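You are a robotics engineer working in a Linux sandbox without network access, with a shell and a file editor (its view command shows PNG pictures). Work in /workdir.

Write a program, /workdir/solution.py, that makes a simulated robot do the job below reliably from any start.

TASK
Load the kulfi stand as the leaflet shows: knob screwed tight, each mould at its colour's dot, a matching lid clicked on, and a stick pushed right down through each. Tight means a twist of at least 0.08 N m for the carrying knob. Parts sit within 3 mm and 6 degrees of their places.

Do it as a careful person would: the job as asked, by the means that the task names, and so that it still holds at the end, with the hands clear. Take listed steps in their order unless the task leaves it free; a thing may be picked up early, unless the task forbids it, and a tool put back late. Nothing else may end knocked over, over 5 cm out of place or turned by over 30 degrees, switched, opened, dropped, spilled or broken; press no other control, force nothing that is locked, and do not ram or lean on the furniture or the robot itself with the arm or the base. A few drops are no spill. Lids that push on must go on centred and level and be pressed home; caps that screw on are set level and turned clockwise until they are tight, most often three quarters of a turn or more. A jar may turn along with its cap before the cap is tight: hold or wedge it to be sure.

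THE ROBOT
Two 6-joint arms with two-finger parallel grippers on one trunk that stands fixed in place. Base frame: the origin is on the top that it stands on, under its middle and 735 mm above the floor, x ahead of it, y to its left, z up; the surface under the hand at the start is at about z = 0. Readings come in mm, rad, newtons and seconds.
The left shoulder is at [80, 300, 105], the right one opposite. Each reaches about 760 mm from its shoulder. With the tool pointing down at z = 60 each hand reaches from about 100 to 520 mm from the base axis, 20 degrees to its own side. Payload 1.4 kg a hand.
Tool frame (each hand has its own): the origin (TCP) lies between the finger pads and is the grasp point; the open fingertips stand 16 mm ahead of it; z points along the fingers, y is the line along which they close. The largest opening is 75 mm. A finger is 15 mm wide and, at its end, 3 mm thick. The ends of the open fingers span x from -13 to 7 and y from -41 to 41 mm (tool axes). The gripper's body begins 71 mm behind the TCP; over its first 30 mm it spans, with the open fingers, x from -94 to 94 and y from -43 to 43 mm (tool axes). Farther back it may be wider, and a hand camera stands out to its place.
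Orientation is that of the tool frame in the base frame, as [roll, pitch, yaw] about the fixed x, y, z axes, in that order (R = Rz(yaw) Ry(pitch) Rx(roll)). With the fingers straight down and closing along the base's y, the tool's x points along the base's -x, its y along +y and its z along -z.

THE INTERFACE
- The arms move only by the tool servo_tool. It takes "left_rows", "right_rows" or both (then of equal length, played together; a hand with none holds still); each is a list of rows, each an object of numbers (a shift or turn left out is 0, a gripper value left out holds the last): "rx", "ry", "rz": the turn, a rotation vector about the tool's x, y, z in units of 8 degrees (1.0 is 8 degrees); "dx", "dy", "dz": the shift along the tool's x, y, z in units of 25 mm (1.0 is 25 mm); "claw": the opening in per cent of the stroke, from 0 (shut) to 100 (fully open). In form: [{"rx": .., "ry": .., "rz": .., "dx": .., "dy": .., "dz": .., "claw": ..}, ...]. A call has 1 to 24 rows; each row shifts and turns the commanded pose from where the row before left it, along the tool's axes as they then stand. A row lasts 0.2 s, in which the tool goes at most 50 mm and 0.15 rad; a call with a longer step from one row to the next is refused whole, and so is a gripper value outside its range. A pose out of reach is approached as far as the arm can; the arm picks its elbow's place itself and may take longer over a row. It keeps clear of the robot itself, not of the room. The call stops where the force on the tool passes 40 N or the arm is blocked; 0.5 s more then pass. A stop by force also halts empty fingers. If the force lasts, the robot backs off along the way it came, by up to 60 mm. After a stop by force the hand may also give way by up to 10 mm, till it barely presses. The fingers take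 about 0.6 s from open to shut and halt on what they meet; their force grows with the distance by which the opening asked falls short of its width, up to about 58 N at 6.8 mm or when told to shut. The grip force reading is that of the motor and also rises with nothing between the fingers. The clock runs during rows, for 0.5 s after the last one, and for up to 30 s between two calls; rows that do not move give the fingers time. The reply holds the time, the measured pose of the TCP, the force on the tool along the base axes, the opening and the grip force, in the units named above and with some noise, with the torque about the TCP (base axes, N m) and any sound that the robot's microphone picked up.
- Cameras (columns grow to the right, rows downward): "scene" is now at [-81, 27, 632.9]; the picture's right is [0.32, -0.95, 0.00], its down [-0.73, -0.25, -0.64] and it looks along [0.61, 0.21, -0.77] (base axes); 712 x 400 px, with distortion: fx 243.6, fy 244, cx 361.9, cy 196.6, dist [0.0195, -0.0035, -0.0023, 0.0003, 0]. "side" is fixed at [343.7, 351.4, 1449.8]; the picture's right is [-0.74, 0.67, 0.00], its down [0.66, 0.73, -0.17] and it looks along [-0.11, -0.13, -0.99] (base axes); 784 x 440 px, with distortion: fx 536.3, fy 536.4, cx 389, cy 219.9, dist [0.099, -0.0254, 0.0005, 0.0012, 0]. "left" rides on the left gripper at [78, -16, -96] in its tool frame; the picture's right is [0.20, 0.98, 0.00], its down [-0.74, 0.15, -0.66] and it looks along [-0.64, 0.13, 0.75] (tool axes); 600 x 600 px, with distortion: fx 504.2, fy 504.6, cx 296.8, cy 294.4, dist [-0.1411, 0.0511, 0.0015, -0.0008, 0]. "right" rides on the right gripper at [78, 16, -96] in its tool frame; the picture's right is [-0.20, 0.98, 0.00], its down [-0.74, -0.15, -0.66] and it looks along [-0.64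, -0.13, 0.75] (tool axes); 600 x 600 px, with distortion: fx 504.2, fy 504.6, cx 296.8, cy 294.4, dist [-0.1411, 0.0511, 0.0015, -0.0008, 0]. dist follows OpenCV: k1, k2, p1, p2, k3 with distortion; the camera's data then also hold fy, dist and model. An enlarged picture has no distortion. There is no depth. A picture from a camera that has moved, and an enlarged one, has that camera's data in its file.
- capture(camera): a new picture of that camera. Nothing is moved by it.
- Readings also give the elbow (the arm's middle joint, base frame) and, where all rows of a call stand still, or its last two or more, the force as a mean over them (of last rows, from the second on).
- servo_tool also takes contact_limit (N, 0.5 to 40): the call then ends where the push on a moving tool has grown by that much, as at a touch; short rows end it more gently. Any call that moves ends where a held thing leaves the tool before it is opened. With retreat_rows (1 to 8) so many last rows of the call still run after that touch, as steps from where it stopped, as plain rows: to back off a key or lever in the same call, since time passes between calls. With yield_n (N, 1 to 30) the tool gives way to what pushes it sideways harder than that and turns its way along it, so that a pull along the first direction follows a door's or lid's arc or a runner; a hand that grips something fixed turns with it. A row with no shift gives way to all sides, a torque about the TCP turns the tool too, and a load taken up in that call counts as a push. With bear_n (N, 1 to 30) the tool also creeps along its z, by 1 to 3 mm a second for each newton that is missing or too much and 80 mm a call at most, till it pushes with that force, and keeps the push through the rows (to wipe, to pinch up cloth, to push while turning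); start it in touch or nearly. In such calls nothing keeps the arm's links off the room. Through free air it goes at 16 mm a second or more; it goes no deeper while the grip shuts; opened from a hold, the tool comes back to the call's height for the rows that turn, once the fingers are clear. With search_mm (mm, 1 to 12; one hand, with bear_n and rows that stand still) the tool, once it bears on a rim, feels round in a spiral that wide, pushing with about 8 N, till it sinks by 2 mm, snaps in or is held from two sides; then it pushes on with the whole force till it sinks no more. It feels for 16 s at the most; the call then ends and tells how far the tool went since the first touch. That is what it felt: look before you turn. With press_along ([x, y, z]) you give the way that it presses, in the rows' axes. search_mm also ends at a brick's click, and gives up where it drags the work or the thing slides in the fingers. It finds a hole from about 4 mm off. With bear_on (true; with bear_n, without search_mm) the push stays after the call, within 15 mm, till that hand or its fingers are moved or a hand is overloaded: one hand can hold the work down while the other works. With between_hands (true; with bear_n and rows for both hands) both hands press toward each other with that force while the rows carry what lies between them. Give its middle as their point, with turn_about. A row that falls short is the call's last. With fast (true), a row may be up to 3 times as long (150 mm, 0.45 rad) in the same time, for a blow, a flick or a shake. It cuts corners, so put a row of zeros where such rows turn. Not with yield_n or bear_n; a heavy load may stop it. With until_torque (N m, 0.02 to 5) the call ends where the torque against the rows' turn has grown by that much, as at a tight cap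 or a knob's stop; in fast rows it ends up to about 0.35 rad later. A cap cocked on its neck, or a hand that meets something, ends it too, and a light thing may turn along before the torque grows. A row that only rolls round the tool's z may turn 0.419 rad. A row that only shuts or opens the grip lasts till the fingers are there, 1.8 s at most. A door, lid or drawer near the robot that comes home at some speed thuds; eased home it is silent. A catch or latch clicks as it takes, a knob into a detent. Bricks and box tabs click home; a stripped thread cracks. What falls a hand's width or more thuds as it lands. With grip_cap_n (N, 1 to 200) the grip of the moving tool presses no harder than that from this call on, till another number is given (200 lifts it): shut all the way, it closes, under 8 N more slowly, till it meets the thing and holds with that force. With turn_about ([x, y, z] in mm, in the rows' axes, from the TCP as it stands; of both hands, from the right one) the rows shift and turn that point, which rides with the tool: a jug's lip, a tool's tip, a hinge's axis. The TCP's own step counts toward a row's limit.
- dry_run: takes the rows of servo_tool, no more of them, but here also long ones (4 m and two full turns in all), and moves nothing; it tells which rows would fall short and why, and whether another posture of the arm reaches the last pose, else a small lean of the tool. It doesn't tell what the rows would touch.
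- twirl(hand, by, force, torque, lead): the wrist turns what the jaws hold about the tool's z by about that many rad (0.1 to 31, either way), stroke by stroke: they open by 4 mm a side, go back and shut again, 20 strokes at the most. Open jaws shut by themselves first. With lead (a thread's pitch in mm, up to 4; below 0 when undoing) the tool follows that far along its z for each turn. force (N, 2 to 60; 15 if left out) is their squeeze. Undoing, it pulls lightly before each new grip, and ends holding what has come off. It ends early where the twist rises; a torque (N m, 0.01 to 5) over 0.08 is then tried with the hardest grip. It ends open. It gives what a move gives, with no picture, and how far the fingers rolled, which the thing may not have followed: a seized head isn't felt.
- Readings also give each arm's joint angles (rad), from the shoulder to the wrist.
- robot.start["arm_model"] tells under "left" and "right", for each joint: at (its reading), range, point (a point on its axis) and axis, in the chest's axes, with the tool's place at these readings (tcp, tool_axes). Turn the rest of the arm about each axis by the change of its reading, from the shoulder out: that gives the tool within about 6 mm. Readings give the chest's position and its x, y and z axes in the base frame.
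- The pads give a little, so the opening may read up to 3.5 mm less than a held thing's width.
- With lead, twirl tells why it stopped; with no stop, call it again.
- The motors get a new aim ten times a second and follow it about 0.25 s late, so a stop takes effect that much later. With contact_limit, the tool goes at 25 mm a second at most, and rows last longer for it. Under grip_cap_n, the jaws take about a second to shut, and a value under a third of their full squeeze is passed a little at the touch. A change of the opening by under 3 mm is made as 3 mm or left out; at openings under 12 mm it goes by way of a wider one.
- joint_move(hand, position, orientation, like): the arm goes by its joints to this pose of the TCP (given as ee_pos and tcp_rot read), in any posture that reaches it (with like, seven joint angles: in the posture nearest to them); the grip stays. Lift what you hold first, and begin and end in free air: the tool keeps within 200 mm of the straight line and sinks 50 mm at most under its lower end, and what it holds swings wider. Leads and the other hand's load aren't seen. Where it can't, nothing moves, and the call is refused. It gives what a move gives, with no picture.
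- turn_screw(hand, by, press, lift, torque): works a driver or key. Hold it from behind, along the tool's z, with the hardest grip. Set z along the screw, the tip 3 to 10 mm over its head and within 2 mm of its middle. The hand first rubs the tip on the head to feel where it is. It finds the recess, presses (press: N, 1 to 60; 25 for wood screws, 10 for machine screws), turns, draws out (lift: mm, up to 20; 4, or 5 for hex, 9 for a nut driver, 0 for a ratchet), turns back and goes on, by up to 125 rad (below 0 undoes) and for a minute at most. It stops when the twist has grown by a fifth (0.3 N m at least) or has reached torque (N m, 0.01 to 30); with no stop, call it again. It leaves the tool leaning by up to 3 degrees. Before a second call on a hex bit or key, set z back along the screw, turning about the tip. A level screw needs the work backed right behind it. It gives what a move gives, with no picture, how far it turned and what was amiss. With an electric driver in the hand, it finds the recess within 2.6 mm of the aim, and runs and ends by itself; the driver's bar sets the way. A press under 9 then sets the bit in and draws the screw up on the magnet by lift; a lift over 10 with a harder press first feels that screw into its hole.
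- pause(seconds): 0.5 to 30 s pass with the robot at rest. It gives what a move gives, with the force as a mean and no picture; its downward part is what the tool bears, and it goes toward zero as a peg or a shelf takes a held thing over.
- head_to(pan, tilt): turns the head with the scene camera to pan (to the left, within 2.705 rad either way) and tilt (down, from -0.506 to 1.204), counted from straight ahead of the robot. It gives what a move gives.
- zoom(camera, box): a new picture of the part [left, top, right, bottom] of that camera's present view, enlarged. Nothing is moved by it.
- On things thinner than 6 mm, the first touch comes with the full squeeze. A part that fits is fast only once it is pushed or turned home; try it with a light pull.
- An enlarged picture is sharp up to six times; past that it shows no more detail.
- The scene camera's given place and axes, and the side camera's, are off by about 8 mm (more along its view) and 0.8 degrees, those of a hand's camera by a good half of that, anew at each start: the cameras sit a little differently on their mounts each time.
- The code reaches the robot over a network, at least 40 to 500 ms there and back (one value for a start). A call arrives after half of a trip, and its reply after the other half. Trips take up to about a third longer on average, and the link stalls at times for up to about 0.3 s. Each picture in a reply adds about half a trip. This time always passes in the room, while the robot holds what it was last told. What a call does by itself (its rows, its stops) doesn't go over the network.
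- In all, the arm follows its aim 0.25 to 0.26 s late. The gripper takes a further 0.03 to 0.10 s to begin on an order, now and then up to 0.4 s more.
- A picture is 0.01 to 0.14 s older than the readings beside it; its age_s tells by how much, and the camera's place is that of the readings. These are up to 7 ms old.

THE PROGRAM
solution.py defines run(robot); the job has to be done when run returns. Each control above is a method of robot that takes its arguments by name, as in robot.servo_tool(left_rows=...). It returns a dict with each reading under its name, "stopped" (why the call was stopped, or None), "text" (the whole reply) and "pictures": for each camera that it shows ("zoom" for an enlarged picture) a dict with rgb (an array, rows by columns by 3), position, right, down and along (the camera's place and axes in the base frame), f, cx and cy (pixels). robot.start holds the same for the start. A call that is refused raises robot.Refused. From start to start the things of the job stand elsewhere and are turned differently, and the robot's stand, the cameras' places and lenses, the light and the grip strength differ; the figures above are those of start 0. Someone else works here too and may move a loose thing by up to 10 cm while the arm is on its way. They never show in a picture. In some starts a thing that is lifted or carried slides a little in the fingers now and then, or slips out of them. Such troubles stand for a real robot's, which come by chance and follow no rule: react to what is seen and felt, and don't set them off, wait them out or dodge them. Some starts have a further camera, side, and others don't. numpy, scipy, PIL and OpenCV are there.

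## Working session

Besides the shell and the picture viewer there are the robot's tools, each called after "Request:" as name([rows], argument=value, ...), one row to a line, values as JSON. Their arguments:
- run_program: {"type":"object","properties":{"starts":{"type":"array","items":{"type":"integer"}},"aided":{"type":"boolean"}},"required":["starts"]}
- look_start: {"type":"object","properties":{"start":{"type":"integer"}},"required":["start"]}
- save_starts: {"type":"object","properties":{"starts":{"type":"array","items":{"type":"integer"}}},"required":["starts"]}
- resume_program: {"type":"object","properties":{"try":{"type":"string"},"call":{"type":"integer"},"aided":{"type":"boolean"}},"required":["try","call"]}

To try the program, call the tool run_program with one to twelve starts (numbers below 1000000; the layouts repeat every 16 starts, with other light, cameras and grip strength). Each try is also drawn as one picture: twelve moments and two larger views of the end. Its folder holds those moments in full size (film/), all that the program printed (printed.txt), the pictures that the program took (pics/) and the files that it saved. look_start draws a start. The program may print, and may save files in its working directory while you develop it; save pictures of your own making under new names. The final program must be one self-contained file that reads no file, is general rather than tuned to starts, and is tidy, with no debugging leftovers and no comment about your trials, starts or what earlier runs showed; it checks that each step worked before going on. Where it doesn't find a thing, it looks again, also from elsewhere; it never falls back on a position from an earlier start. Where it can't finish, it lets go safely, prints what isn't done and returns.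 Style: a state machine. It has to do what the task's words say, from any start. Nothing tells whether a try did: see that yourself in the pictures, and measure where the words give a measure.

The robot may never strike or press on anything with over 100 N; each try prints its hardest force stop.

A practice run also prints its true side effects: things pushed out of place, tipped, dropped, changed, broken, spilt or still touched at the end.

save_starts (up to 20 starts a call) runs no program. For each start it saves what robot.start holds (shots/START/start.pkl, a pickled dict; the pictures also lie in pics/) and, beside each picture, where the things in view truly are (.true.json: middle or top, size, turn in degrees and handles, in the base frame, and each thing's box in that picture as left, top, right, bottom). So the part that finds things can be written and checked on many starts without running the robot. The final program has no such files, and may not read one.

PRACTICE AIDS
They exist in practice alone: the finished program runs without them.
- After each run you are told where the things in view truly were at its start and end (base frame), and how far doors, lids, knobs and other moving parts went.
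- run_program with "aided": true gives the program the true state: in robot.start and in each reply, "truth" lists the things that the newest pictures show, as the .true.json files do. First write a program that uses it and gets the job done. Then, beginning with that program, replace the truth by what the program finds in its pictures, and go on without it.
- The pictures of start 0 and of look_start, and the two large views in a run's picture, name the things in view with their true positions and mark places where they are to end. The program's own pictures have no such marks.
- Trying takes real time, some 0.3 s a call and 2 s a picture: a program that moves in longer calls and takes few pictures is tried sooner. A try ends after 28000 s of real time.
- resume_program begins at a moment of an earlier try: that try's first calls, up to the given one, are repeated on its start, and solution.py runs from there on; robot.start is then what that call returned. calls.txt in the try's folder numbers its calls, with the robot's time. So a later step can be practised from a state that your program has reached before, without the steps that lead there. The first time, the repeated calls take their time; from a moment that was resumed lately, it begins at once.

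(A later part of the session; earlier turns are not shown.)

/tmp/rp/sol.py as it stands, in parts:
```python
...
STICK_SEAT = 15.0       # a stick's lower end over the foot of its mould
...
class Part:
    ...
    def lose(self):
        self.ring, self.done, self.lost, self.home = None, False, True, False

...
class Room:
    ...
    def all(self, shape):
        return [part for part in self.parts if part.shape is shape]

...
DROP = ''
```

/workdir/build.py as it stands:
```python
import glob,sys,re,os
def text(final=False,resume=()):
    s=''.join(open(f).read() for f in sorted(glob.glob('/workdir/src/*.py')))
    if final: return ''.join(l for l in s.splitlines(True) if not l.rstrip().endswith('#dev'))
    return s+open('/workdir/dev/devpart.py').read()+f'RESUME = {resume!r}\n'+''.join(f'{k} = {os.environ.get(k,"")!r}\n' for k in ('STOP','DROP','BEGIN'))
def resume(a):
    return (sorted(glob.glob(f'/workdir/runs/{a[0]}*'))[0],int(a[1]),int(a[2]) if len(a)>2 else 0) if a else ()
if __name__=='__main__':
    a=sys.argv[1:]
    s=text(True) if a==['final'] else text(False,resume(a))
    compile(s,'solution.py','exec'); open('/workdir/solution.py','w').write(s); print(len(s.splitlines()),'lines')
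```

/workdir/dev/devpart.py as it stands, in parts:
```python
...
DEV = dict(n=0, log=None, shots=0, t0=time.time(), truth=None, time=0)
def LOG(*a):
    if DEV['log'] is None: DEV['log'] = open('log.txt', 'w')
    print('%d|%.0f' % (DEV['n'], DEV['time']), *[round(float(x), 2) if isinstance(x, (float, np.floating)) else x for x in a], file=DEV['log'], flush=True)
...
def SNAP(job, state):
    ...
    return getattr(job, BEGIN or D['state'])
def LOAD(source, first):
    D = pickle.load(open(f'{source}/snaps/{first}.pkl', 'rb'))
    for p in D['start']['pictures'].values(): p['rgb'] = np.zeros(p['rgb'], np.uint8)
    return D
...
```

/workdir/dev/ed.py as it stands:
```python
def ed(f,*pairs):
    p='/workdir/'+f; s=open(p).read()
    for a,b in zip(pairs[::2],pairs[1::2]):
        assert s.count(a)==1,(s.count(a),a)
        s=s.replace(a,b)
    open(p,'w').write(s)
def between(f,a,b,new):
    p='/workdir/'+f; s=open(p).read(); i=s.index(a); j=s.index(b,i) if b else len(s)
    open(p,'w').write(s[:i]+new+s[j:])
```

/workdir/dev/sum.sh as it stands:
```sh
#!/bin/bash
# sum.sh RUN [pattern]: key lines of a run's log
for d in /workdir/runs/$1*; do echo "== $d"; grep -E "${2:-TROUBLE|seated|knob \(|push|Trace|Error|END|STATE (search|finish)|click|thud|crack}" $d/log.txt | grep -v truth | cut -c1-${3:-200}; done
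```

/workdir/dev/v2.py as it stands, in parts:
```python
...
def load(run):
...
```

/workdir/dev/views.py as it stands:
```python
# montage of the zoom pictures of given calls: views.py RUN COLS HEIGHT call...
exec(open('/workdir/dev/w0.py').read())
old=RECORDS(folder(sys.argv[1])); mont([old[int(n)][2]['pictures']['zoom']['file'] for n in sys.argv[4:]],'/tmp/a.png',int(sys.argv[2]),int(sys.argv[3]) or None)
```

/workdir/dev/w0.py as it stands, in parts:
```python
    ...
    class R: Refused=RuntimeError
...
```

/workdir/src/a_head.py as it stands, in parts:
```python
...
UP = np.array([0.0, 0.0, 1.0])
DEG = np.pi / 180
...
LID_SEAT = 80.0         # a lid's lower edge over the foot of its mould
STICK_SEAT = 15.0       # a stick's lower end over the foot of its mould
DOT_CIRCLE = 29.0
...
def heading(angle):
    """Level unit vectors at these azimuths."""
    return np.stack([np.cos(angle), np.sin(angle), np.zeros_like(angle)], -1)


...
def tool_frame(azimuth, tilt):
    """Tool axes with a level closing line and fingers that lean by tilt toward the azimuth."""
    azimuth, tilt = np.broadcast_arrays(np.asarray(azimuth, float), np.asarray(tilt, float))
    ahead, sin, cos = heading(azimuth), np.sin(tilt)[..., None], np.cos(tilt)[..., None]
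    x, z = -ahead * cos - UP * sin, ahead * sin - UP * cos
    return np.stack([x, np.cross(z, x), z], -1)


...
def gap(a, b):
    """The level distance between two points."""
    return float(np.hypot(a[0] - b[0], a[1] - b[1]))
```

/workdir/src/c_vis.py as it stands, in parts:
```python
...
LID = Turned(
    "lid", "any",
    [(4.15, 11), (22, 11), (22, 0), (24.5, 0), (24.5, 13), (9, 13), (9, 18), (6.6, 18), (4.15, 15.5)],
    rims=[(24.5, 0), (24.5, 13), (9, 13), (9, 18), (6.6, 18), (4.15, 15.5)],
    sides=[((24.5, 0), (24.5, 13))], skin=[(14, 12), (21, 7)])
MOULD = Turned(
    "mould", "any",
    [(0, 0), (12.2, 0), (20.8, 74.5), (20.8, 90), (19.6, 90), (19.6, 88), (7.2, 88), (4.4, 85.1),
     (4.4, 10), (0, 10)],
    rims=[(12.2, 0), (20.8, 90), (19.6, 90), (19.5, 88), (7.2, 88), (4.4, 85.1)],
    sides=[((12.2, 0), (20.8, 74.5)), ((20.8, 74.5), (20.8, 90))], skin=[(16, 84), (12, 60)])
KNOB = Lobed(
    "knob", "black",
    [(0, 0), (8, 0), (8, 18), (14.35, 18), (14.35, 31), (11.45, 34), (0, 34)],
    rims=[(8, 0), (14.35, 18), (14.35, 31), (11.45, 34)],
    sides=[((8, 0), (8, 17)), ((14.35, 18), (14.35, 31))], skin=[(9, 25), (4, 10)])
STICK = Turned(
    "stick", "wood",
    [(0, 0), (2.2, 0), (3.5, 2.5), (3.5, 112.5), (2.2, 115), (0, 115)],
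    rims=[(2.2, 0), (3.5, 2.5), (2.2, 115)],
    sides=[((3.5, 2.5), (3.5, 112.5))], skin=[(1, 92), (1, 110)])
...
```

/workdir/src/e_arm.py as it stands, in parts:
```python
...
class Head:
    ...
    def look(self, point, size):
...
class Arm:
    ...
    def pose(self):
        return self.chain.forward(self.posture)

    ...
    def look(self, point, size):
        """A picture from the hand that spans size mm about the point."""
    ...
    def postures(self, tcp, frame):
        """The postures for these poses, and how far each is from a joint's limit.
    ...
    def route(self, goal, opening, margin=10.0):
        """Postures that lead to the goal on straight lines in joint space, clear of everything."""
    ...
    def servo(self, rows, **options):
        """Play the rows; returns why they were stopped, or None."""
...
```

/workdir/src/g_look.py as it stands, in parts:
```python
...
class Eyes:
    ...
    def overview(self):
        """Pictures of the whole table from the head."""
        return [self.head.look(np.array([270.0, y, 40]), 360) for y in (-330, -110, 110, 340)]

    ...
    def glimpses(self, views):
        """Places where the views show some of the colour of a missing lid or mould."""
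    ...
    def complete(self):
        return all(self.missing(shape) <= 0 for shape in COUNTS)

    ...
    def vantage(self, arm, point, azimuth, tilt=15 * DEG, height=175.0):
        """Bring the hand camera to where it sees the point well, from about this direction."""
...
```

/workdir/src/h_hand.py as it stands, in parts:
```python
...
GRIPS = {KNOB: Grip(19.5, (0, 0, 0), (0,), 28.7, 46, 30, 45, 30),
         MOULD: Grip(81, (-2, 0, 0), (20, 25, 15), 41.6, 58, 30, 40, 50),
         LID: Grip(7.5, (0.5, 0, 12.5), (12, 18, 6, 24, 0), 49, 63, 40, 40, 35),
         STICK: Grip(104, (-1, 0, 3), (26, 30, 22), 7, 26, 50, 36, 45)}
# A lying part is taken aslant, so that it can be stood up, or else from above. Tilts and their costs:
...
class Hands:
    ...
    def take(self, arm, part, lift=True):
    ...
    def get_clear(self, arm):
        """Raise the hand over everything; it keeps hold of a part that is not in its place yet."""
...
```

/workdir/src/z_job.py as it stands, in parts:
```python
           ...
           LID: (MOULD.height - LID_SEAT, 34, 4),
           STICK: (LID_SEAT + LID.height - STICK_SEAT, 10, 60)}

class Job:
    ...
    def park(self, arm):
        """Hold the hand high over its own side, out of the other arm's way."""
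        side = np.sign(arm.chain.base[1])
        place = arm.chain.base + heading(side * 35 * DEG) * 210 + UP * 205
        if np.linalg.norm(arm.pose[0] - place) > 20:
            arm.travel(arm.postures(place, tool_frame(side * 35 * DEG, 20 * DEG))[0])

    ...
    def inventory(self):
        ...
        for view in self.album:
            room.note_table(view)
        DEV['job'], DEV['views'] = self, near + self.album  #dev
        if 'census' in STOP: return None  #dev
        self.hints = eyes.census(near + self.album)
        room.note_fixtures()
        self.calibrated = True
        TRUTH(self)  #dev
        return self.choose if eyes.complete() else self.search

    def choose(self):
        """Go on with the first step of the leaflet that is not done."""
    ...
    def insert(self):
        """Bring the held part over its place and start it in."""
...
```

View /tmp/a.png

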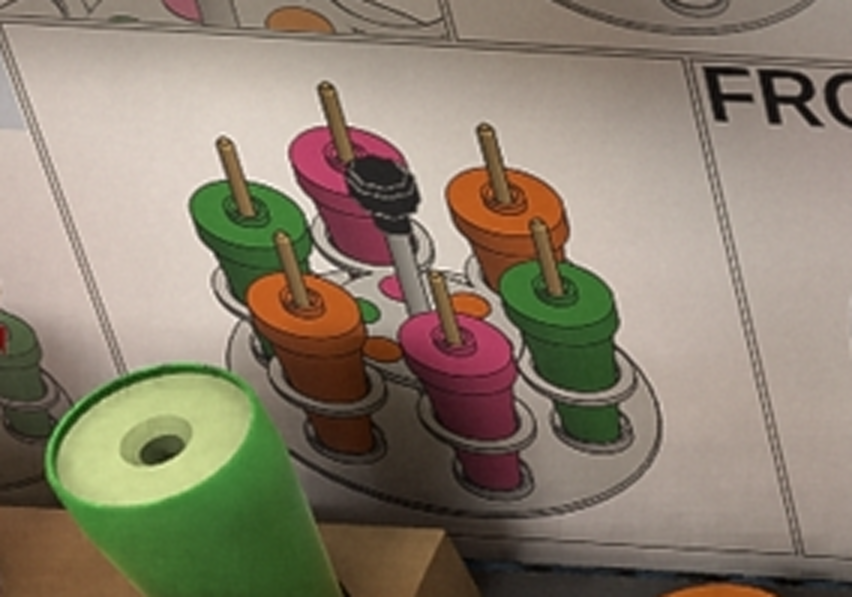

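```bash
cd /workdir
dev/sum.sh 021_start4 "TROUBLE|STATE (search|recover|check)|left the tool|thud|plan_grip" 200 | head -70
```

```text
== /workdir/runs/021_start4
76|106 plan_grip knob cost 54.69 tilt 0.0
220|423 plan_grip pink mould cost 2.89 tilt 20.0
239|451 plan_grip pink mould cost 15.48 tilt 20.0
268|486 plan_grip orange mould cost 6.85 tilt 20.0
287|515 plan_grip orange mould cost 15.41 tilt 20.0
314|552 plan_grip green mould cost 17.24 tilt 20.0
332|581 plan_grip green mould cost 15.78 tilt 20.0
342|598    servo r 12 {'contact_limit': 22} [165.6, 13.1, 122.4] F [1.1, -0.9, -0.4] T [0.0, -0.02, 0.0] o 0.0 24.5 stopped in row 12 (right hand): the held thing left the tool; the comm stopped in ro
343|600 TROUBLE the green mould slipped out of the fingers
343|600 STATE recover
346|608 STATE check
353|617 STATE search
364|639 plan_grip orange mould cost 11.05 tilt 20.0
372|655    servo l 12 {'contact_limit': 22} [212.6, 454.3, 131.2] F [0.5, 2.0, 1.3] T [-0.08, -0.01, -0.03] o 21.0 0.0 stopped in row 10 (left hand): the held thing left the tool; the comma stopped in
373|657 TROUBLE the orange mould slipped out of the fingers
373|657 STATE recover
376|662 STATE check
383|671 STATE search
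394|689 plan_grip pink mould cost 4.19 tilt 20.0
419|727 plan_grip pink mould cost 15.45 tilt 20.0
449|761 plan_grip green mould cost 109.24 tilt 60.0
468|791 TROUBLE the green mould is not seen where it was
468|791 STATE recover
473|800 STATE check
480|809 STATE search
493|835 plan_grip orange mould cost 14.56 tilt 20.0
510|862 plan_grip orange mould cost 20.83 tilt 20.0
539|896 plan_grip green mould cost 10.99 tilt 20.0
553|913 TROUBLE the green mould is not seen in the fingers
553|913 STATE recover
559|928 STATE check
593|964 plan_grip green mould cost 2.18 tilt 20.0
611|992 plan_grip green mould cost 15.66 tilt 20.0
645|1035 plan_grip pink lid cost 45.04 tilt 12.0
663|1060 plan_grip pink lid cost 43.71 tilt 12.0
691|1096 plan_grip orange lid cost 74.41 tilt 12.0
712|1127 plan_grip orange lid cost 43.22 tilt 12.0
740|1161 plan_grip green lid cost 47.36 tilt 12.0
756|1185 plan_grip green lid cost 44.37 tilt 12.0
785|1220 plan_grip green lid cost 69.32 tilt 18.0
802|1246 plan_grip green lid cost 44.1 tilt 12.0
835|1286 plan_grip orange lid cost 63.53 tilt 18.0
852|1312 plan_grip orange lid cost 43.04 tilt 12.0
884|1349 plan_grip pink lid cost 44.2 tilt 12.0
901|1374 plan_grip pink lid cost 43.16 tilt 12.0
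931|1407 plan_grip stick cost 6.33 tilt 26.0
968|1451 TROUBLE the stick is not home
968|1451 STATE recover
970|1454 STATE check
977|1463 plan_grip stick cost 5.89 tilt 26.0
1014|1510 TROUBLE the stick is not home
1014|1510 STATE recover
1016|1514 STATE check
1023|1523 plan_grip stick cost 36.68 tilt 26.0
1025|1528 plan_grip stick cost 29.66 tilt 26.0
1067|1577 TROUBLE the stick is not home
1067|1577 STATE recover
1069|1580 STATE check
1075|1587 plan_grip stick cost 4.06 tilt 26.0
1077|1592 TROUBLE the stick is not seen where it was
1077|1592 STATE recover
1080|1595 STATE check
1086|1602 STATE search
1097|1629 plan_grip stick cost 23.08 tilt 26.0
1118|1657 TROUBLE the stick is not home
1118|1657 STATE recover
1120|1662 STATE check
1126|1669 plan_grip stick cost 20.19 tilt 26.0
1148|1698 TROUBLE the stick is not home
```

```bash
cd /workdir && L=runs/021_start4/log.txt; awk -F'|' '($1>=338 && $1<=346) || ($1>=369 && $1<=376) || ($1>=449 && $1<=470) || ($1>=543 && $1<=560)' $L | grep -v "settle" | cut -c1-230
```

```text
338|590 see green mould True sup 0.78 [157.06  26.7    0.84] lean 0.33 d [0.75 0.5  0.46]
338|590 take off [-1.51 -1.65 -0.31]
339|591    servo r 1  [164.2, 11.0, 74.4] F [-1.0, -2.6, 0.2] T [0.0, 0.04, 0.03] o 57.9 0.0  
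340|592    servo r 1  [164.2, 12.0, 75.6] F [-1.2, -7.8, -2.9] T [0.13, 0.01, 0.04] o 57.9 0.0  
341|593    servo r 1 {'grip_cap_n': 30} [165.7, 11.9, 75.3] F [-0.2, -2.3, 0.2] T [-0.02, -0.01, -0.06] o 40.3 28.3  
341|593      truth pista kulfi mould (155.0, 24.0, 45.0) 0 
342|598    servo r 12 {'contact_limit': 22} [165.6, 13.1, 122.4] F [1.1, -0.9, -0.4] T [0.0, -0.02, 0.0] o 0.0 24.5 stopped in row 12 (right hand): the held thing left the tool; the comm stopped in row 12 (right hand): the held th
342|598      truth pista kulfi mould (219.0, 65.0, 16.0) 83 
343|600    pause r 0 {'seconds': 1.5} [165.7, 13.0, 122.5] F [0.0, 0.3, -0.9] T [-0.02, 0.02, -0.02] o 0.0 24.7  
343|600 TROUBLE the green mould slipped out of the fingers
343|600 STATE recover
344|603    servo r 14 {'contact_limit': 22} [165.5, 13.8, 181.9] F [-0.7, -3.8, -5.7] T [0.15, -0.03, 0.06] o 0.0 24.8  
345|608    servo r 18  [223.3, -412.7, 203.0] F [1.2, 2.4, -0.8] T [-0.16, -0.04, -0.05] o 0.0 24.8  
346|608 see stand sup 0.71 [ 283.97 -186.88   65.91] lean 0.46
346|608 STATE check
369|650 see orange mould True sup 0.84 [211.31 456.55  13.65] lean 2.31 d [ 0.85 -0.14  0.25]
369|650 take off [-0.29 -1.74  1.07]
370|651    servo l 1  [212.1, 453.2, 91.1] F [-2.2, -1.1, -2.5] T [0.08, -0.03, 0.02] o 57.0 0.1  
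371|653    servo l 1 {'grip_cap_n': 30} [212.0, 453.3, 91.1] F [-3.1, -1.1, -0.3] T [-0.08, -0.02, 0.01] o 40.9 28.8  
372|655    servo l 12 {'contact_limit': 22} [212.6, 454.3, 131.2] F [0.5, 2.0, 1.3] T [-0.08, -0.01, -0.03] o 21.0 0.0 stopped in row 10 (left hand): the held thing left the tool; the comma stopped in row 10 (left hand): the held 
372|655      truth mango kulfi mould (212.0, 456.0, 57.0) 0 
373|657    pause r 0 {'seconds': 1.5} [223.9, -411.7, 199.7] F [-0.4, -0.1, -0.3] T [-0.01, 0.02, 0.06] o 75.0 0.0  
373|657 TROUBLE the orange mould slipped out of the fingers
373|657 STATE recover
374|661    servo l 13 {'contact_limit': 22} [213.1, 454.8, 186.1] F [-0.9, -2.0, -1.6] T [0.06, -0.01, 0.05] o 0.0 11.7  
375|662    servo l 3  [229.4, 420.4, 202.9] F [-1.3, -0.2, -2.7] T [0.08, -0.06, 0.0] o 0.0 11.8  
376|662 see stand sup 0.71 [ 283.95 -186.93   65.81] lean 0.43
376|662 STATE check
449|761 see register yaw 0.07 sup 0.66 [-0.26 -0.09  0.11] lean 0.03 d [0.05 0.21 0.06]
449|761 see pink mould True sup 0.82 [ 227.69 -222.1    17.37] lean 1.1 d [-0.66 -0.73 -0.11]
449|761 seated pink mould True (1.6073516634141598, -0.5215891208788719, 0.017870201712807204)
449|761 STATE choose
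449|761 STATE fetch
449|761 plan_grip green mould cost 109.24 tilt 60.0
450|764    servo r 7  [253.0, -200.3, 188.3] F [-2.5, -4.2, -7.1] T [0.1, -0.16, 0.09] o 57.8 0.0  
451|766    servo r 7  [270.5, -134.4, 197.4] F [-1.9, -1.3, -1.7] T [-0.03, -0.04, -0.06] o 57.8 0.2  
452|769    servo r 12  [255.2, 43.9, 61.3] F [-3.6, -4.7, -1.8] T [-0.01, -0.06, -0.01] o 57.8 0.1  
453|769 see green mould True sup 0.76 [174.85  81.46  13.2 ] lean 83.26 d [-3.1  -0.41  0.8 ]
454|770    servo r 3  [254.5, 43.7, 47.4] F [-0.7, 0.6, -2.5] T [0.08, 0.07, -0.09] o 57.8 0.0  
455|772    servo r 7 {'contact_limit': 22} [253.9, 44.4, 23.9] F [0.4, 1.4, 1.9] T [-0.03, 0.09, -0.05] o 57.8 0.0  
456|772 see green mould True sup 0.87 [175.73  82.35  13.23] lean 83.54 d [ 0.93  0.93 -0.19]
456|772 take off [ 3.03 -0.91  3.05]
457|773    servo r 1  [254.7, 44.5, 18.8] F [-0.3, -0.4, 2.1] T [-0.06, 0.07, -0.02] o 57.8 0.1  
458|775    servo r 1 {'grip_cap_n': 30} [255.6, 44.9, 18.2] F [2.3, 4.2, 1.3] T [-0.11, 0.08, -0.01] o 40.8 27.9  
458|775      truth pista kulfi mould (219.0, 65.0, 17.0) 83 
459|778    servo r 12 {'contact_limit': 22} [254.9, 43.8, 61.7] F [0.8, -0.6, -4.1] T [0.1, -0.04, -0.01] o 40.8 28.0  
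459|778      truth pista kulfi mould (219.0, 65.0, 60.0) 83 
460|778 see green mould True sup 0.89 [175.79  79.94  57.4 ] lean 83.69 d [-0.01 -1.73  1.2 ]
460|778 hold [ 0.16  1.41 -2.8 ] [ 49.61  -0.2  -28.66]
460|778 bring green mould cost 22.98
461|783    servo r 22  [160.8, -2.1, 112.6] F [4.2, 2.9, 0.1] T [-0.08, 0.0, 0.03] o 40.8 27.9  
461|783      truth pista kulfi mould (164.0, 23.0, 81.0) 40 
462|785    servo r 9  [165.0, 15.3, 106.3] F [-7.4, -3.7, 0.3] T [0.01, -0.17, 0.0] o 40.8 28.5  
462|785      truth pista kulfi mould (158.0, 17.0, 65.0) 1 
463|785      truth pista kulfi mould (157.0, 17.0, 65.0) 1 
463|785 see green mould True sup 0.87 [158.19  17.93  21.09] lean 0.31 d [-1.06 -1.   -1.05]
463|785 hold [-0.51  0.09 -1.86] [ 49.65  -0.08 -28.6 ]
464|786    servo r 3  [166.6, 17.4, 92.8] F [4.0, 2.4, -0.1] T [-0.13, -0.02, 0.07] o 40.8 27.9  
464|786      truth pista kulfi mould (159.0, 20.0, 52.0) 1 
465|788    servo r 3 {'contact_limit': 22} [167.8, 17.1, 85.9] F [-7.4, -2.8, 1.5] T [-0.02, -0.12, 0.03] o 40.8 27.8  
465|788      truth pista kulfi mould (159.0, 19.0, 45.0) 1 
466|789    servo r 1  [167.5, 17.3, 86.0] F [-1.0, 0.5, 0.1] T [-0.07, -0.09, 0.07] o 53.8 0.1  
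466|789      truth pista kulfi mould (160.0, 19.0, 45.0) 0 
467|791    servo r 9 {'contact_limit': 22} [168.9, 18.3, 122.5] F [-0.5, 0.0, -1.4] T [0.0, -0.08, -0.02] o 53.8 0.1  
468|791 see green mould False sup 0.86 [160.41  20.39  -0.02] lean 0.96 d [-0.04 -0.34 -0.69]
468|791 TROUBLE the green mould is not seen where it was
468|791 STATE recover
469|794    servo r 12 {'contact_limit': 22} [169.5, 18.4, 178.8] F [7.9, 3.8, 1.5] T [-0.1, -0.01, 0.08] o 53.8 0.1  
470|796    servo r 7  [234.8, -88.0, 219.8] F [3.3, 1.3, 1.5] T [0.02, 0.01, -0.09] o 53.8 0.0  
543|903    servo r 3  [169.5, 9.4, 105.6] F [1.7, 3.6, 3.4] T [-0.12, 0.04, -0.04] o 57.6 0.1  
544|904    servo r 1  [168.2, 9.1, 102.7] F [2.4, 4.3, 1.6] T [-0.1, 0.01, -0.01] o 57.6 0.1  
545|904    servo r 1  [169.3, 8.8, 102.8] F [-0.3, 0.7, 0.0] T [0.01, 0.0, -0.02] o 57.6 0.0  
546|906    servo r 7 {'contact_limit': 22} [167.6, 4.7, 77.2] F [-0.3, 0.9, 0.6] T [-0.07, -0.01, -0.02] o 57.6 0.1  
547|906 see green mould True sup 0.81 [162.17  21.56   0.54] lean 0.48 d [ 0.87 -0.37 -0.32]
547|906 take off [-2.23 -1.4   2.26]
548|907    servo r 1  [168.8, 5.6, 75.5] F [-0.8, -1.0, 0.7] T [-0.07, -0.02, -0.03] o 57.6 0.1  
549|908    servo r 1  [169.7, 5.5, 74.4] F [-0.8, -1.5, -1.2] T [-0.04, -0.03, -0.05] o 57.6 0.0  
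550|909    servo r 1  [170.2, 7.3, 75.2] F [-0.8, -1.8, -0.9] T [-0.06, -0.03, -0.06] o 57.6 0.1  
551|910    servo r 1 {'grip_cap_n': 30} [170.1, 8.4, 75.5] F [-0.7, -0.4, 0.2] T [0.01, 0.0, 0.06] o 40.1 27.9  
552|913    servo r 12 {'contact_limit': 22} [170.2, 6.5, 120.3] F [0.1, 0.0, -1.4] T [0.02, -0.02, -0.02] o 39.4 28.9  
552|913      truth pista kulfi mould (160.0, 17.0, 70.0) 2 
553|913 see green mould False sup 0.34 [159.2   11.05  45.79] lean 1.78 d [-3.61 -7.35  0.33]
553|913 see green mould False sup 0.31 [162.78  14.73  44.87] lean 3.39 d [ 1.24 -2.48  4.36]
553|913 see green mould False sup 0.29 [161.54  20.92  47.5 ] lean 7.81 d [ -6.21 -11.32   0.99]
553|913 see green mould False sup 0.35 [156.3    8.35  45.41] lean 8.55 d [ 0.92  0.83 -1.44]
553|913 see green mould False sup 0.47 [161.57  14.5   34.07] lean 2.31 d [-1.1  -3.44 -1.4 ]
553|913 see green mould False sup 0.24 [163.51  27.76  45.02] lean 9.46 d [-4.41 -5.79  3.32]
553|913 see green mould False sup 0.34 [160.87  11.84  36.56] lean 9.51 d [ 2.31  6.32 -5.41]
553|913 see green mould False sup 0.19 [174.47  50.69  52.95] lean 24.05 d [-0.74 -0.1   0.51]
553|913 see green mould False sup 0.19 [151.28 -16.8   54.49] lean 28.47 d [-0.04 -1.82 -0.03]
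553|913 TROUBLE the green mould is not seen in the fingers
553|913 STATE recover
554|916    pause r 0 {'seconds': 1.5} [170.2, 6.6, 120.4] F [-0.4, 0.7, -1.6] T [0.02, 0.02, 0.0] o 39.4 28.8  
555|920    servo r 14 {'contact_limit': 22} [170.0, 7.1, 183.7] F [-1.6, -2.5, -2.5] T [0.05, 0.0, 0.03] o 39.4 29.1  
555|920      truth pista kulfi mould (160.0, 18.0, 134.0) 2 
556|920 see green mould False sup 0.37 [158.29  11.04 112.26] lean 1.4 d [-4.62 -8.22  3.3 ]
556|920 see green mould False sup 0.43 [159.48  13.04 106.95] lean 1.14 d [-3.33 -6.43  3.  ]
556|920 see green mould False sup 0.31 [160.39  19.61 112.81] lean 8.43 d [ -7.16 -13.23   2.65]
556|920 see green mould False sup 0.37 [154.38   6.97 112.25] lean 11.89 d [0.77 1.48 1.49]
556|920 see green mould True sup 0.58 [162.57  17.72  93.7 ] lean 1.41 d [-0.55 -2.01 -5.26]
556|920 see green mould False sup 0.34 [162.75  24.46 104.48] lean 6.25 d [-4.4  -6.71 -0.47]
556|920 see green mould False sup 0.43 [158.51   8.88 106.55] lean 12.38 d [1.1  5.34 0.71]
556|920 see green mould False sup 0.29 [169.05  53.67 110.72] lean 21.56 d [-3.95  4.04 -4.63]
556|920 see green mould False sup 0.43 [152.84  -8.62 117.25] lean 26.62 d [1.4  5.03 0.03]
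556|920 hold [ 6.16  0.67 12.97] [-18.79   1.81 -54.1 ]
557|926    servo r 20  [311.4, -323.8, 270.8] F [-0.6, 0.7, -2.8] T [0.02, -0.09, -0.02] o 39.4 28.2  
557|926      truth pista kulfi mould (322.0, -327.0, 227.0) 15 
558|928    servo r 8  [225.0, -412.8, 201.0] F [1.0, 0.0, 1.5] T [-0.01, 0.02, -0.01] o 39.4 28.2  
558|928      truth pista kulfi mould (221.0, -422.0, 152.0) 1 
559|928 see stand sup 0.56 [ 283.79 -186.96   66.09] lean 0.32
559|928 STATE check
560|930    servo r 4  [262.4, -404.0, 220.5] F [-1.3, 0.1, -3.4] T [0.01, 0.04, 0.06] o 39.4 29.5  
560|930      truth pista kulfi mould (266.0, -415.0, 174.0) 9 
```

```bash
cd /workdir && for d in runs/01[2-9]* runs/02*; do n=$(grep -c "grip_cap_n" $d/log.txt 2>/dev/null); echo "$d grips=$n"; grep -h "left the tool" $d/log.txt | cut -c1-130; done; grep -h "^[0-9]*|[0-9]* hold" runs/021_start2/log.txt runs/021_start4/log.txt | awk '{print $1,$3,$4,$5,$6}' | tr -d '[]' | awk '{ if ($4>15 || $4<-5) print}' | head -20
```

```text
runs/012_start2 grips=0
runs/012_start9 grips=0
runs/013_start2 grips=7
221|486    servo r 12 {'contact_limit': 22} [186.4, 87.1, 131.5] F [1.1, 1.9, 0.3] T [-0.01, -0.01, -0.02] o 3.4 0.0 stopped in ro
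runs/014_start2 grips=17
runs/015_start2 grips=15
runs/015_start9 grips=23
runs/016_start2 grips=32
runs/016_start9 grips=0
runs/017_start0 grips=0
runs/017_start1 grips=0
runs/017_start10 grips=0
runs/017_start13 grips=0
runs/017_start14 grips=0
runs/017_start3 grips=0
runs/017_start5 grips=0
runs/017_start8 grips=0
runs/018_start2 grips=14
runs/018_start9 grips=22
runs/019_start9 grips=6
688|1266    servo r 9  [207.8, -69.0, 162.8] F [-0.8, 1.1, 0.7] T [0.11, -0.01, 0.07] o 8.3 0.0 stopped in row 1 (right hand): the
runs/020_start9 grips=
runs/021_start2 grips=53
runs/021_start4 grips=52
342|598    servo r 12 {'contact_limit': 22} [165.6, 13.1, 122.4] F [1.1, -0.9, -0.4] T [0.0, -0.02, 0.0] o 0.0 24.5 stopped in row
372|655    servo l 12 {'contact_limit': 22} [212.6, 454.3, 131.2] F [0.5, 2.0, 1.3] T [-0.08, -0.01, -0.03] o 21.0 0.0 stopped in 
375|614  3.57 0.38 18.4
571|942  4.48 0.31 17.79
573|943  4.45 -0.33 18.18
575|944  4.54 -0.36 17.97
577|945  4.47 -0.36 18.05
579|946  4.51 -0.36 18.04
581|949  5.17 0.17 17.21grep: runs/020_start9/log.txt: No such file or directory
```

```bash
cd /workdir && python3 - <<'E'
import pickle
f=open('/workdir/runs/021_start4/rec.pkl','rb'); R={}
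while True:
    try: r=pickle.load(f); R[r[3]]=r
    except Exception: break
for n in (342,372,552): print(n,[l for l in R[n][2]['text'].split('\n') if not l.startswith(('left_','right_','chest','head'))])
E
python3 dev/views.py 021_start4 4 300 468 553 556 1077; awk -F'|' '($1>=1075 && $1<=1077)' runs/021_start4/log.txt | cut -c1-200;  awk -F'|' '($1>=937 && $1<=940)' runs/021_start2/log.txt | cut -c1-200
```

```text
342 ['time: 597.9', "right joints allow a turn about the tool's z of: [2.269, -2.094]", 'stopped in row 12 (right hand): the held thing left the tool; the commanded pose is now the measured one']
372 ['time: 655.4', "left joints allow a turn about the tool's z of: [2.094, -2.269]", 'stopped in row 10 (left hand): the held thing left the tool; the commanded pose is now the measured one']
552 ['time: 913.4', "right joints allow a turn about the tool's z of: [2.094, -2.094]"]
1075|1587 see register yaw -0.03 sup 0.64 [ 0.43  0.66 -0.08] lean 0.06 d [0.2  0.52 0.26]
1075|1587 see pink lid True sup 0.87 [ 342.74 -157.24   98.26] lean 0.01 d [ 0.75 -0.18 -0.63]
1075|1587 audit pink lid 1 (2.0195177842057657, -0.0380169303079434, 0.0047145654280386275)
1075|1587 see stick True sup 0.9 [ 342.08 -157.94   43.86] lean 0.75 d [0.24 0.3  0.18]
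1075|1587 see stick True sup 0.91 [ 341.78 -157.69   43.94] lean 0.9 d [-0.08 -0.03  0.26]
1075|1587 see stick True sup 0.85 [ 342.13 -157.54   44.38] lean 0.84 d [0.38 0.07 0.7 ]
1075|1587 audit stick 3 (2.4717451553627865, 10.029058794219708, 0.018649668864951546)
1075|1587 see green lid True sup 0.77 [ 286.07 -123.69   98.27] lean 0.22 d [ 1.07 -0.29 -0.82]
1075|1587 see green lid True sup 0.82 [ 285.94 -123.31   97.87] lean 0.18 d [ 0.93  0.08 -1.23]
1075|1587 see green lid True sup 0.81 [ 285.84 -123.25   98.68] lean 0.42 d [ 0.77  0.16 -0.42]
1075|1587 audit green lid 3 (0.40021767706582345, -0.020509845803523774, 0.004160977607906291)
1075|1587 see stick True sup 0.96 [ 289.   -124.08   43.59] lean 1.64 d [ 0.04  0.84 -0.85]
1075|1587 see stick True sup 0.83 [ 286.48 -123.84   43.72] lean 0.57 d [-1.38  1.02 -0.7 ]
1075|1587 audit stick 2 (1.3495416888647802, 9.445563138070966, 0.02932997189174711)
1075|1587 see orange lid True sup 0.86 [ 228.05 -155.12   98.38] lean 0.24 d [ 0.25  0.33 -0.78]
1075|1587 audit orange lid 1 (1.783421143099245, 0.915640303825505, 0.0017685611538664876)
1075|1587 see pink lid True sup 0.84 [ 227.83 -222.44   98.42] lean 0.2 d [ 0.52 -0.78 -0.23]
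1075|1587 audit pink lid 1 (1.5849323458584936, 0.8852942988716883, 0.0036506021387965625)
1075|1587 see green lid True sup 0.86 [ 284.38 -255.53   97.96] lean 0.03 d [ 0.31 -1.52 -0.18]
1075|1587 see green lid True sup 0.85 [ 283.87 -255.05   97.83] lean 0.12 d [-0.23 -1.04 -0.31]
1075|1587 see green lid True sup 0.85 [ 283.83 -254.23   98.34] lean 0.29 d [-0.29 -0.2   0.2 ]
1075|1587 audit green lid 3 (2.273130458319967, 0.2637921552442535, 0.004673207446511339)
1075|1587 see orange lid True sup 0.86 [ 341.8  -223.09   98.08] lean 0.21 d [ 0.63 -0.01 -0.75]
1075|1587 see orange lid True sup 0.83 [ 342.16 -222.26   98.51] lean 0.39 d [ 0.97  0.85 -0.32]
1075|1587 audit orange lid 2 (2.0942399630139072, 0.22000348562562877, 0.005470230657181211)
1075|1587 see stick True sup 0.88 [ 344.53 -224.12   44.2 ] lean 2.46 d [ 0.16 -0.11  0.26]
1075|1587 see stick True sup 0.89 [ 344.34 -223.62   44.18] lean 2.51 d [-0.13 -0.29  0.24]
1075|1587 see stick True sup 0.95 [ 343.39 -222.03   44.47] lean 1.87 d [-0.19  0.52  0.55]
1075|1587 audit stick 3 (1.399593135476012, 10.572321567448782, 0.03522414163066016)
1075|1587 see knob True sup 0.8 [ 286.27 -189.12  130.1 ] lean 0.21 d [ 0.74 -0.06 -0.56]
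1075|1587 see knob True sup 0.84 [ 286.08 -188.78  129.69] lean 0.21 d [ 0.56  0.33 -0.97]
1075|1587 see knob True sup 0.83 [ 285.66 -187.79  130.26] lean 0.16 d [ 0.09  1.35 -0.41]
1075|1587 audit knob 3 (1.175704186564376, -1.4030811233308143, 0.005062613518978507)
1075|1587 STATE choose
1075|1587 STATE fetch
1075|1587 plan_grip stick cost 4.06 tilt 26.0
1076|1592    servo r 13  [295.2, -377.0, 149.6] F [-1.6, 1.3, -0.7] T [0.03, 0.01, 0.03] o 27.3 0.1  
1077|1592 see stick False sup 0.13 [ 311.7  -367.83   13.34] lean 0.48 d [11.01 16.82 -0.  ]
1077|1592 TROUBLE the stick is not seen where it was
1077|1592 STATE recover
937|1350    servo r 7  [257.3, -230.0, 213.1] F [-2.4, 0.7, -4.1] T [0.07, -0.04, -0.03] o 74.5 0.1  
938|1350 see register yaw -0.32 sup 0.51 [ 0.64  1.02 -0.15] lean 0.03 d [-0.42 -0.51  0.01]
938|1350 see pink lid True sup 0.81 [ 343.14 -156.77   99.31] lean 0.13 d [ 1.12  1.64 -0.22]
938|1350 see pink lid True sup 0.78 [ 342.58 -157.95   99.01] lean 0.14 d [ 0.57  0.46 -0.52]
938|1350 audit pink lid 2 (1.6035017900817166, 1.1133113105367372, 0.008942502763801893)
938|1350 see stick True sup 0.92 [ 344.59 -156.56   44.7 ] lean 1.28 d [0.08 0.93 0.34]
938|1350 see stick True sup 0.93 [ 344.05 -156.43   44.71] lean 1.65 d [-0.54  0.14  0.34]
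938|1350 see stick True sup 0.92 [ 344.61 -156.36   43.91] lean 1.5 d [ 0.41 -0.   -0.46]
938|1350 audit stick 3 (0.35707519881910854, 10.134171822775613, 0.020561903932078473)
938|1350 see green lid True sup 0.75 [ 292.6  -115.97   98.49] lean 0.12 d [ 0.9   1.19 -0.02]
938|1350 see green lid True sup 0.81 [ 292.92 -115.74   97.9 ] lean 0.13 d [ 1.22  1.42 -0.61]
938|1350 audit green lid 2 (2.116826020437069, 0.6471612641879503, 0.010393608841618445)
938|1350 see stick True sup 0.98 [ 296.4  -115.65   43.61] lean 2.01 d [-0.06  1.1  -0.26]
938|1350 see stick True sup 0.89 [ 294.94 -114.95   44.52] lean 1.08 d [-0.52  1.73  0.67]
938|1350 see stick True sup 0.87 [ 293.51 -114.95   42.76] lean 1.11 d [-1.71  1.33 -1.08]
938|1350 audit stick 3 (1.4517930172248468, 10.014628356915296, 0.02650176021594561)
938|1350 see orange lid True sup 0.9 [ 231.   -141.14   97.42] lean 0.05 d [-0.39  0.23 -0.92]
938|1350 audit orange lid 1 (0.25971185174552475, -0.2491992222328463, 0.008926925288484478)
938|1350 see green lid True sup 0.86 [ 273.58 -247.8    98.17] lean 0.06 d [0.97 0.13 0.05]
938|1350 see green lid True sup 0.79 [ 273.46 -247.35   97.72] lean 0.24 d [ 0.83  0.57 -0.39]
938|1350 audit green lid 2 (0.5677297547688468, 0.5115041481647431, 0.007859422434582533)
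938|1350 see orange lid True sup 0.8 [ 335.54 -222.19   98.46] lean 0.06 d [ 2.92  1.49 -0.15]
938|1350 see orange lid True sup 0.84 [ 335.84 -222.19   97.77] lean 0.31 d [ 3.19  1.52 -0.84]
938|1350 audit orange lid 2 (4.240680875006503, -0.8450803721009024, 0.008345338961307224)
938|1350 see stick True sup 0.85 [ 338.35 -222.7    44.23] lean 1.87 d [-0.66 -2.25  0.52]
938|1350 see stick True sup 0.95 [ 340.08 -221.77   43.88] lean 2.79 d [ 0.13 -2.17  0.14]
938|1350 see stick True sup 0.94 [ 340.45 -218.94   43.52] lean 3.31 d [ 0.59 -0.91 -0.26]
938|1350 audit stick 3 (2.6574113182571026, 10.122323149043297, 0.040005966735196394)
938|1350 see knob True sup 0.85 [ 283.5  -181.91  130.49] lean 0.03 d [1.91 0.7  0.05]
938|1350 see knob True sup 0.8 [ 283.41 -181.91  130.04] lean 0.22 d [ 1.83  0.76 -0.4 ]
938|1350 see knob True sup 0.76 [ 282.86 -181.43  129.53] lean 0.29 d [ 1.36  1.19 -0.91]
938|1350 audit knob 3 (3.271957678875885, -0.5567018178600094, 0.008576501449431055)
938|1350 STATE choose
938|1350 STATE fetch
938|1350 plan_grip stick cost 5.47 tilt 26.0
939|1354    servo r 14  [295.9, -382.9, 155.0] F [0.3, 0.9, 0.5] T [0.01, 0.06, 0.0] o 25.9 0.1  
940|1354 see stick False sup 0.16 [ 309.52 -367.95   12.79] lean 0.79 d [ 8.16 14.17  0.05]
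940|1354 TROUBLE the stick is not seen where it was
940|1354 STATE recover
```

View /tmp/a.png

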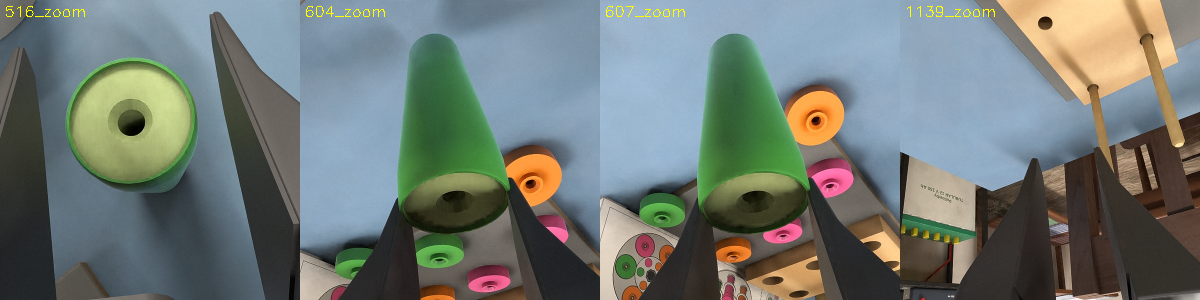

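```bash
cd /workdir && grep -h END runs/021*/log.txt; awk -F'|' '($1>=678 && $1<=692)' runs/019_start9/log.txt | grep "servo\|truth" | cut -c1-150; python3 - <<'E'
import pickle,collections
f=open('/workdir/runs/021_start2/rec.pkl','rb'); R=[]
while True:
    try: R.append(pickle.load(f))
    except Exception: break
T=collections.Counter(); N=collections.Counter(); t0=0
for name,kw,r,n in R[:830]:
    if 'time' not in r: N[name]+=1; continue
    rows=kw.get('left_rows') or kw.get('right_rows') or []
    k=name if name!='servo_tool' else 'torque' if 'until_torque' in kw else 'contact' if 'contact_limit' in kw else 'bear' if 'bear_n' in kw else 'jaws' if list(rows[0])==['claw'] else 'nudge' if len(rows)<=3 else 'travel'
    T[k]+=r['time']-t0; N[k]+=1; t0=r['time']
for k in N: print(k,N[k],round(T[k]))
E
head -5 runs/021_start2/calls.txt
```

```text
1341|1881 END real 1617.02 cpu 130.39
1361|1972 END real 1655.47 cpu 153.51
678|1251    servo r 5  [172.2, 17.8, 121.0] F [-1.1, -7.9, -4.0] T [0.18, 0.06, 0.11] o 58.5 0.0  
680|1253    servo r 3  [174.6, 19.6, 112.4] F [-0.1, -0.6, 1.7] T [-0.06, 0.03, -0.04] o 58.5 0.0  
681|1254    servo r 1  [174.4, 19.4, 107.0] F [-1.2, -0.2, 0.9] T [-0.01, -0.05, -0.05] o 58.5 0.1  
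682|1256    servo r 7 {'contact_limit': 22} [175.1, 18.9, 81.4] F [-0.3, 2.8, 2.0] T [-0.11, 0.01, -0.09] o 58.5 0.0  
684|1258    servo r 1 {'grip_cap_n': 30} [175.0, 19.6, 80.2] F [-0.1, -0.5, 0.1] T [0.03, 0.01, 0.01] o 41.3 26.4  
684|1258      truth mango kulfi mould (176.0, 22.0, 45.0) 0 
685|1261    servo r 11 {'contact_limit': 22} [174.9, 17.9, 123.2] F [-1.2, -0.4, -2.7] T [0.06, 0.0, -0.04] o 41.3 26.3  
685|1261      truth mango kulfi mould (175.0, 21.0, 88.0) 1 
687|1265    servo r 9  [207.0, -66.9, 162.2] F [0.1, 2.0, 1.3] T [0.03, 0.0, 0.01] o 42.4 0.0  
687|1265      truth mango kulfi mould (209.0, -62.0, 59.0) 13 
688|1266    servo r 9  [207.8, -69.0, 162.8] F [-0.8, 1.1, 0.7] T [0.11, -0.01, 0.07] o 8.3 0.0 stopped in row 1 (right hand): the held thing left the
688|1266      truth mango kulfi mould (184.0, -92.0, 28.0) 83 
690|1270    servo r 7 {'contact_limit': 22} [206.7, -68.9, 187.9] F [-0.8, -2.6, -4.0] T [0.09, -0.05, 0.05] o 0.3 0.1  
691|1274    servo r 13  [233.3, -415.7, 204.9] F [0.2, 3.4, -1.9] T [-0.03, -0.02, -0.09] o 0.3 0.1  
start 1 0
nudge 171 174
travel 169 519
head_to 1 1
zoom 250 0
contact 120 244
jaws 78 101
torque 32 136
bear 8 34
1 1.2 s servo_tool
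2 2.6 s servo_tool
3 3.7 s servo_tool
4 5.1 s servo_tool
5 7.0 s servo_tool
```

```bash
cd /workdir && python3 - <<'E'
import pickle,collections
f=open('/workdir/runs/021_start4/rec.pkl','rb'); R={}
while True:
    try: r=pickle.load(f); R[r[3]]=r
    except Exception: break
for n in (356,357,358,359,360,361,362,363,364,647,648,649,650):
    t=R[n][2].get('truth') or []
    print(n,R[n][0],R[n][1].get('camera'),len(t),collections.Counter(x['name'].split()[-1] for x in t))
print([t for t in R[456][2]['truth'] if t['tilt']>10])
E
python3 dev/views.py 019_start9 3 300 703 704 705 706 708 710
```

```text
356 zoom scene 16 Counter({'mould': 6, 'stick': 6, 'lid': 3, 'knob': 1})
357 zoom scene 16 Counter({'mould': 6, 'stick': 5, 'lid': 4, 'knob': 1})
358 zoom scene 16 Counter({'mould': 6, 'stick': 5, 'lid': 4, 'knob': 1})
359 servo_tool None 16 Counter({'mould': 6, 'stick': 5, 'lid': 4, 'knob': 1})
360 zoom left 16 Counter({'mould': 6, 'stick': 5, 'lid': 4, 'knob': 1})
361 servo_tool None 16 Counter({'mould': 6, 'stick': 5, 'lid': 4, 'knob': 1})
362 zoom left 16 Counter({'mould': 6, 'stick': 6, 'lid': 3, 'knob': 1})
363 servo_tool None 16 Counter({'mould': 6, 'stick': 6, 'lid': 3, 'knob': 1})
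364 zoom left 16 Counter({'mould': 6, 'stick': 5, 'lid': 4, 'knob': 1})
647 zoom left 16 Counter({'mould': 6, 'stick': 5, 'lid': 4, 'knob': 1})
648 servo_tool None 16 Counter({'mould': 6, 'stick': 5, 'lid': 4, 'knob': 1})
649 servo_tool None 16 Counter({'mould': 6, 'stick': 5, 'lid': 4, 'knob': 1})
650 servo_tool None 16 Counter({'mould': 6, 'stick': 5, 'lid': 4, 'knob': 1})
[{'name': 'pista kulfi mould', 'centre': [219.0, 65.0, 16.0], 'size': [42.0, 40.0, 90.0], 'yaw': -106.0, 'tilt': 83, 'foot_top_z': [-17.0, 50.0]}]Traceback (most recent call last):
  File "/workdir/dev/views.py", line 3, in <module>
    old=RECORDS(folder(sys.argv[1])); mont([old[int(n)][2]['pictures']['zoom']['file'] for n in sys.argv[4:]],'/tmp/a.png',int(sys.argv[2]),int(sys.argv[3]) or None)
                                            ~~~~~~~~~~~~~~~~~~~~~~~~~~^^^^^^^^
KeyError: 'zoom'
```

View /tmp/a.png

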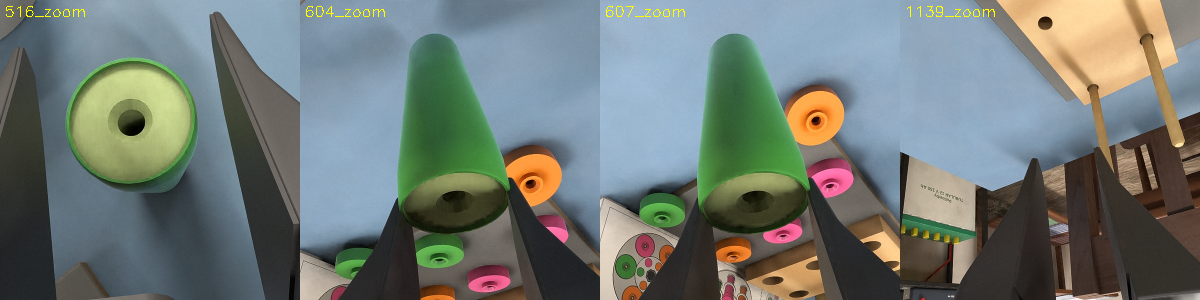

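```bash
cd /workdir && python3 - <<'E'
import sys; sys.path.insert(0,'dev')
from ed import *
ed('src/a_head.py',"STICK_SEAT = 15.0 ","STICK_SEAT = 25.5 ")
ed('src/z_job.py',"STICK_SEAT, 10, 60)}","STICK_SEAT, 10, 50)}",
"        return self.choose if eyes.complete() else self.search\n\n    def choose","        if DROP == 'drill': return DRILL(self)  #dev\n        return self.choose if eyes.complete() else self.search\n\n    def choose")
ed('src/h_hand.py',"(26, 30, 22), 7, 26, 50","(26, 30, 22), 7, 42, 50")
ed('dev/devpart.py',"def LOAD(source",'''def VIEW(v):
    cam, state = v.source
    return dict(rgb=cv2.imencode('.png', v.rgb)[1], f=v.focal, c=v.centre, eye=v.eye, frame=v.frame, hand=getattr(cam, 'hand', None), state=state, opening=getattr(cam, 'opening', 0))
def DRILL(job):
    room, eyes, hands = job.room, job.eyes, job.hands; rng = np.random.default_rng(int(abs(room.stand.origin[0]) * 100))
    S, L, M = room.all(STICK), room.all(LID), room.all(MOULD); os.makedirs('drill', exist_ok=True); SNAP(job, 'choose'); LOG('DRILL snap')
    for n, part in enumerate(S[:3] + room.all(KNOB) + L + S[3:] + M[:5]):
        arm = job.right if part.shape in (STICK, KNOB) else job.left
        try:
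            job.park(arm.other); hands.take(arm, part)
            before = {tuple(t['centre']) for t in arm.reply.get('truth', ())}; claw = 100 * (GRIPS[part.shape].width + 5) / 75
            if rng.random() < 0.3: arm.load = None; arm.servo([{'claw': claw}]); how = 'lift'
            else:
                goal = room.stand.origin * [1, 1, 0] + heading(rng.uniform(0, 6.3)) * 66 * (part.shape is STICK) + UP * (225 if part.shape is STICK else 165) if arm is job.right else np.array([190., 20, 110 if part.shape is MOULD else 40]) if rng.random() < 0.4 else np.array([215., -70, 165])
                vias = arm.route(arm.postures(goal, tool_frame(np.arctan2(*(goal - arm.chain.base)[1::-1]), (0 if part.shape is KNOB else 26) * DEG))[0], arm.opening)
                rows = arm.rows(vias, 22); k = int(rng.uniform(0.15, 0.95) * len(rows)); arm.load = None; rows[k]['claw'] = claw; arm.servo(rows[:k + 4]); how = 'way'
            where = arm.pose[0]; part.lose(); r = job.robot.pause(seconds=2)
            hands.get_clear(arm); job.park(arm); over = eyes.overview(); r = job.robot.pause(seconds=0.5)
            new = [t for t in r.get('truth', ()) if tuple(t['centre']) not in before and part.shape.name in t['name'].split()[-1]]
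            LOG('DROP', n, str(part), how, where, [(t['centre'], t['tilt']) for t in new])
            seen = [h for h in eyes.glimpses(over) if all(gap(h, o) > 30 for o in DEV.setdefault('old', []))] if part.shape is LID else []
            place = np.array(new[0]['centre']) + rng.normal(0, 12, 3) if new else min(seen, key=lambda h: gap(h, where), default=where)
            place = place * [1, 1, 0] + 25 * UP; DEV.setdefault('old', []).append(place)
            a = job.right if place[1] < 60 else job.left; job.park(a.other); ahead = np.arctan2(*(place - a.chain.base)[1::-1])
            near = [VIEW(a.look(place, 300)) for side in (-45, 0, 45) if eyes.vantage(a, place, ahead + side * DEG)]
            pickle.dump(dict(part=room.parts.index(part), where=where, place=place, truth=new, over=[VIEW(v) for v in over], near=near), open('drill/%02d.pkl' % n, 'wb'))
        except Exception as e:
            LOG('TROUBLE', traceback.format_exc()[-400:]); arm.load = None; hands.get_clear(arm)
def LOAD(source''')
E
DROP=drill python3 build.py
```

```text
2186 lines
```

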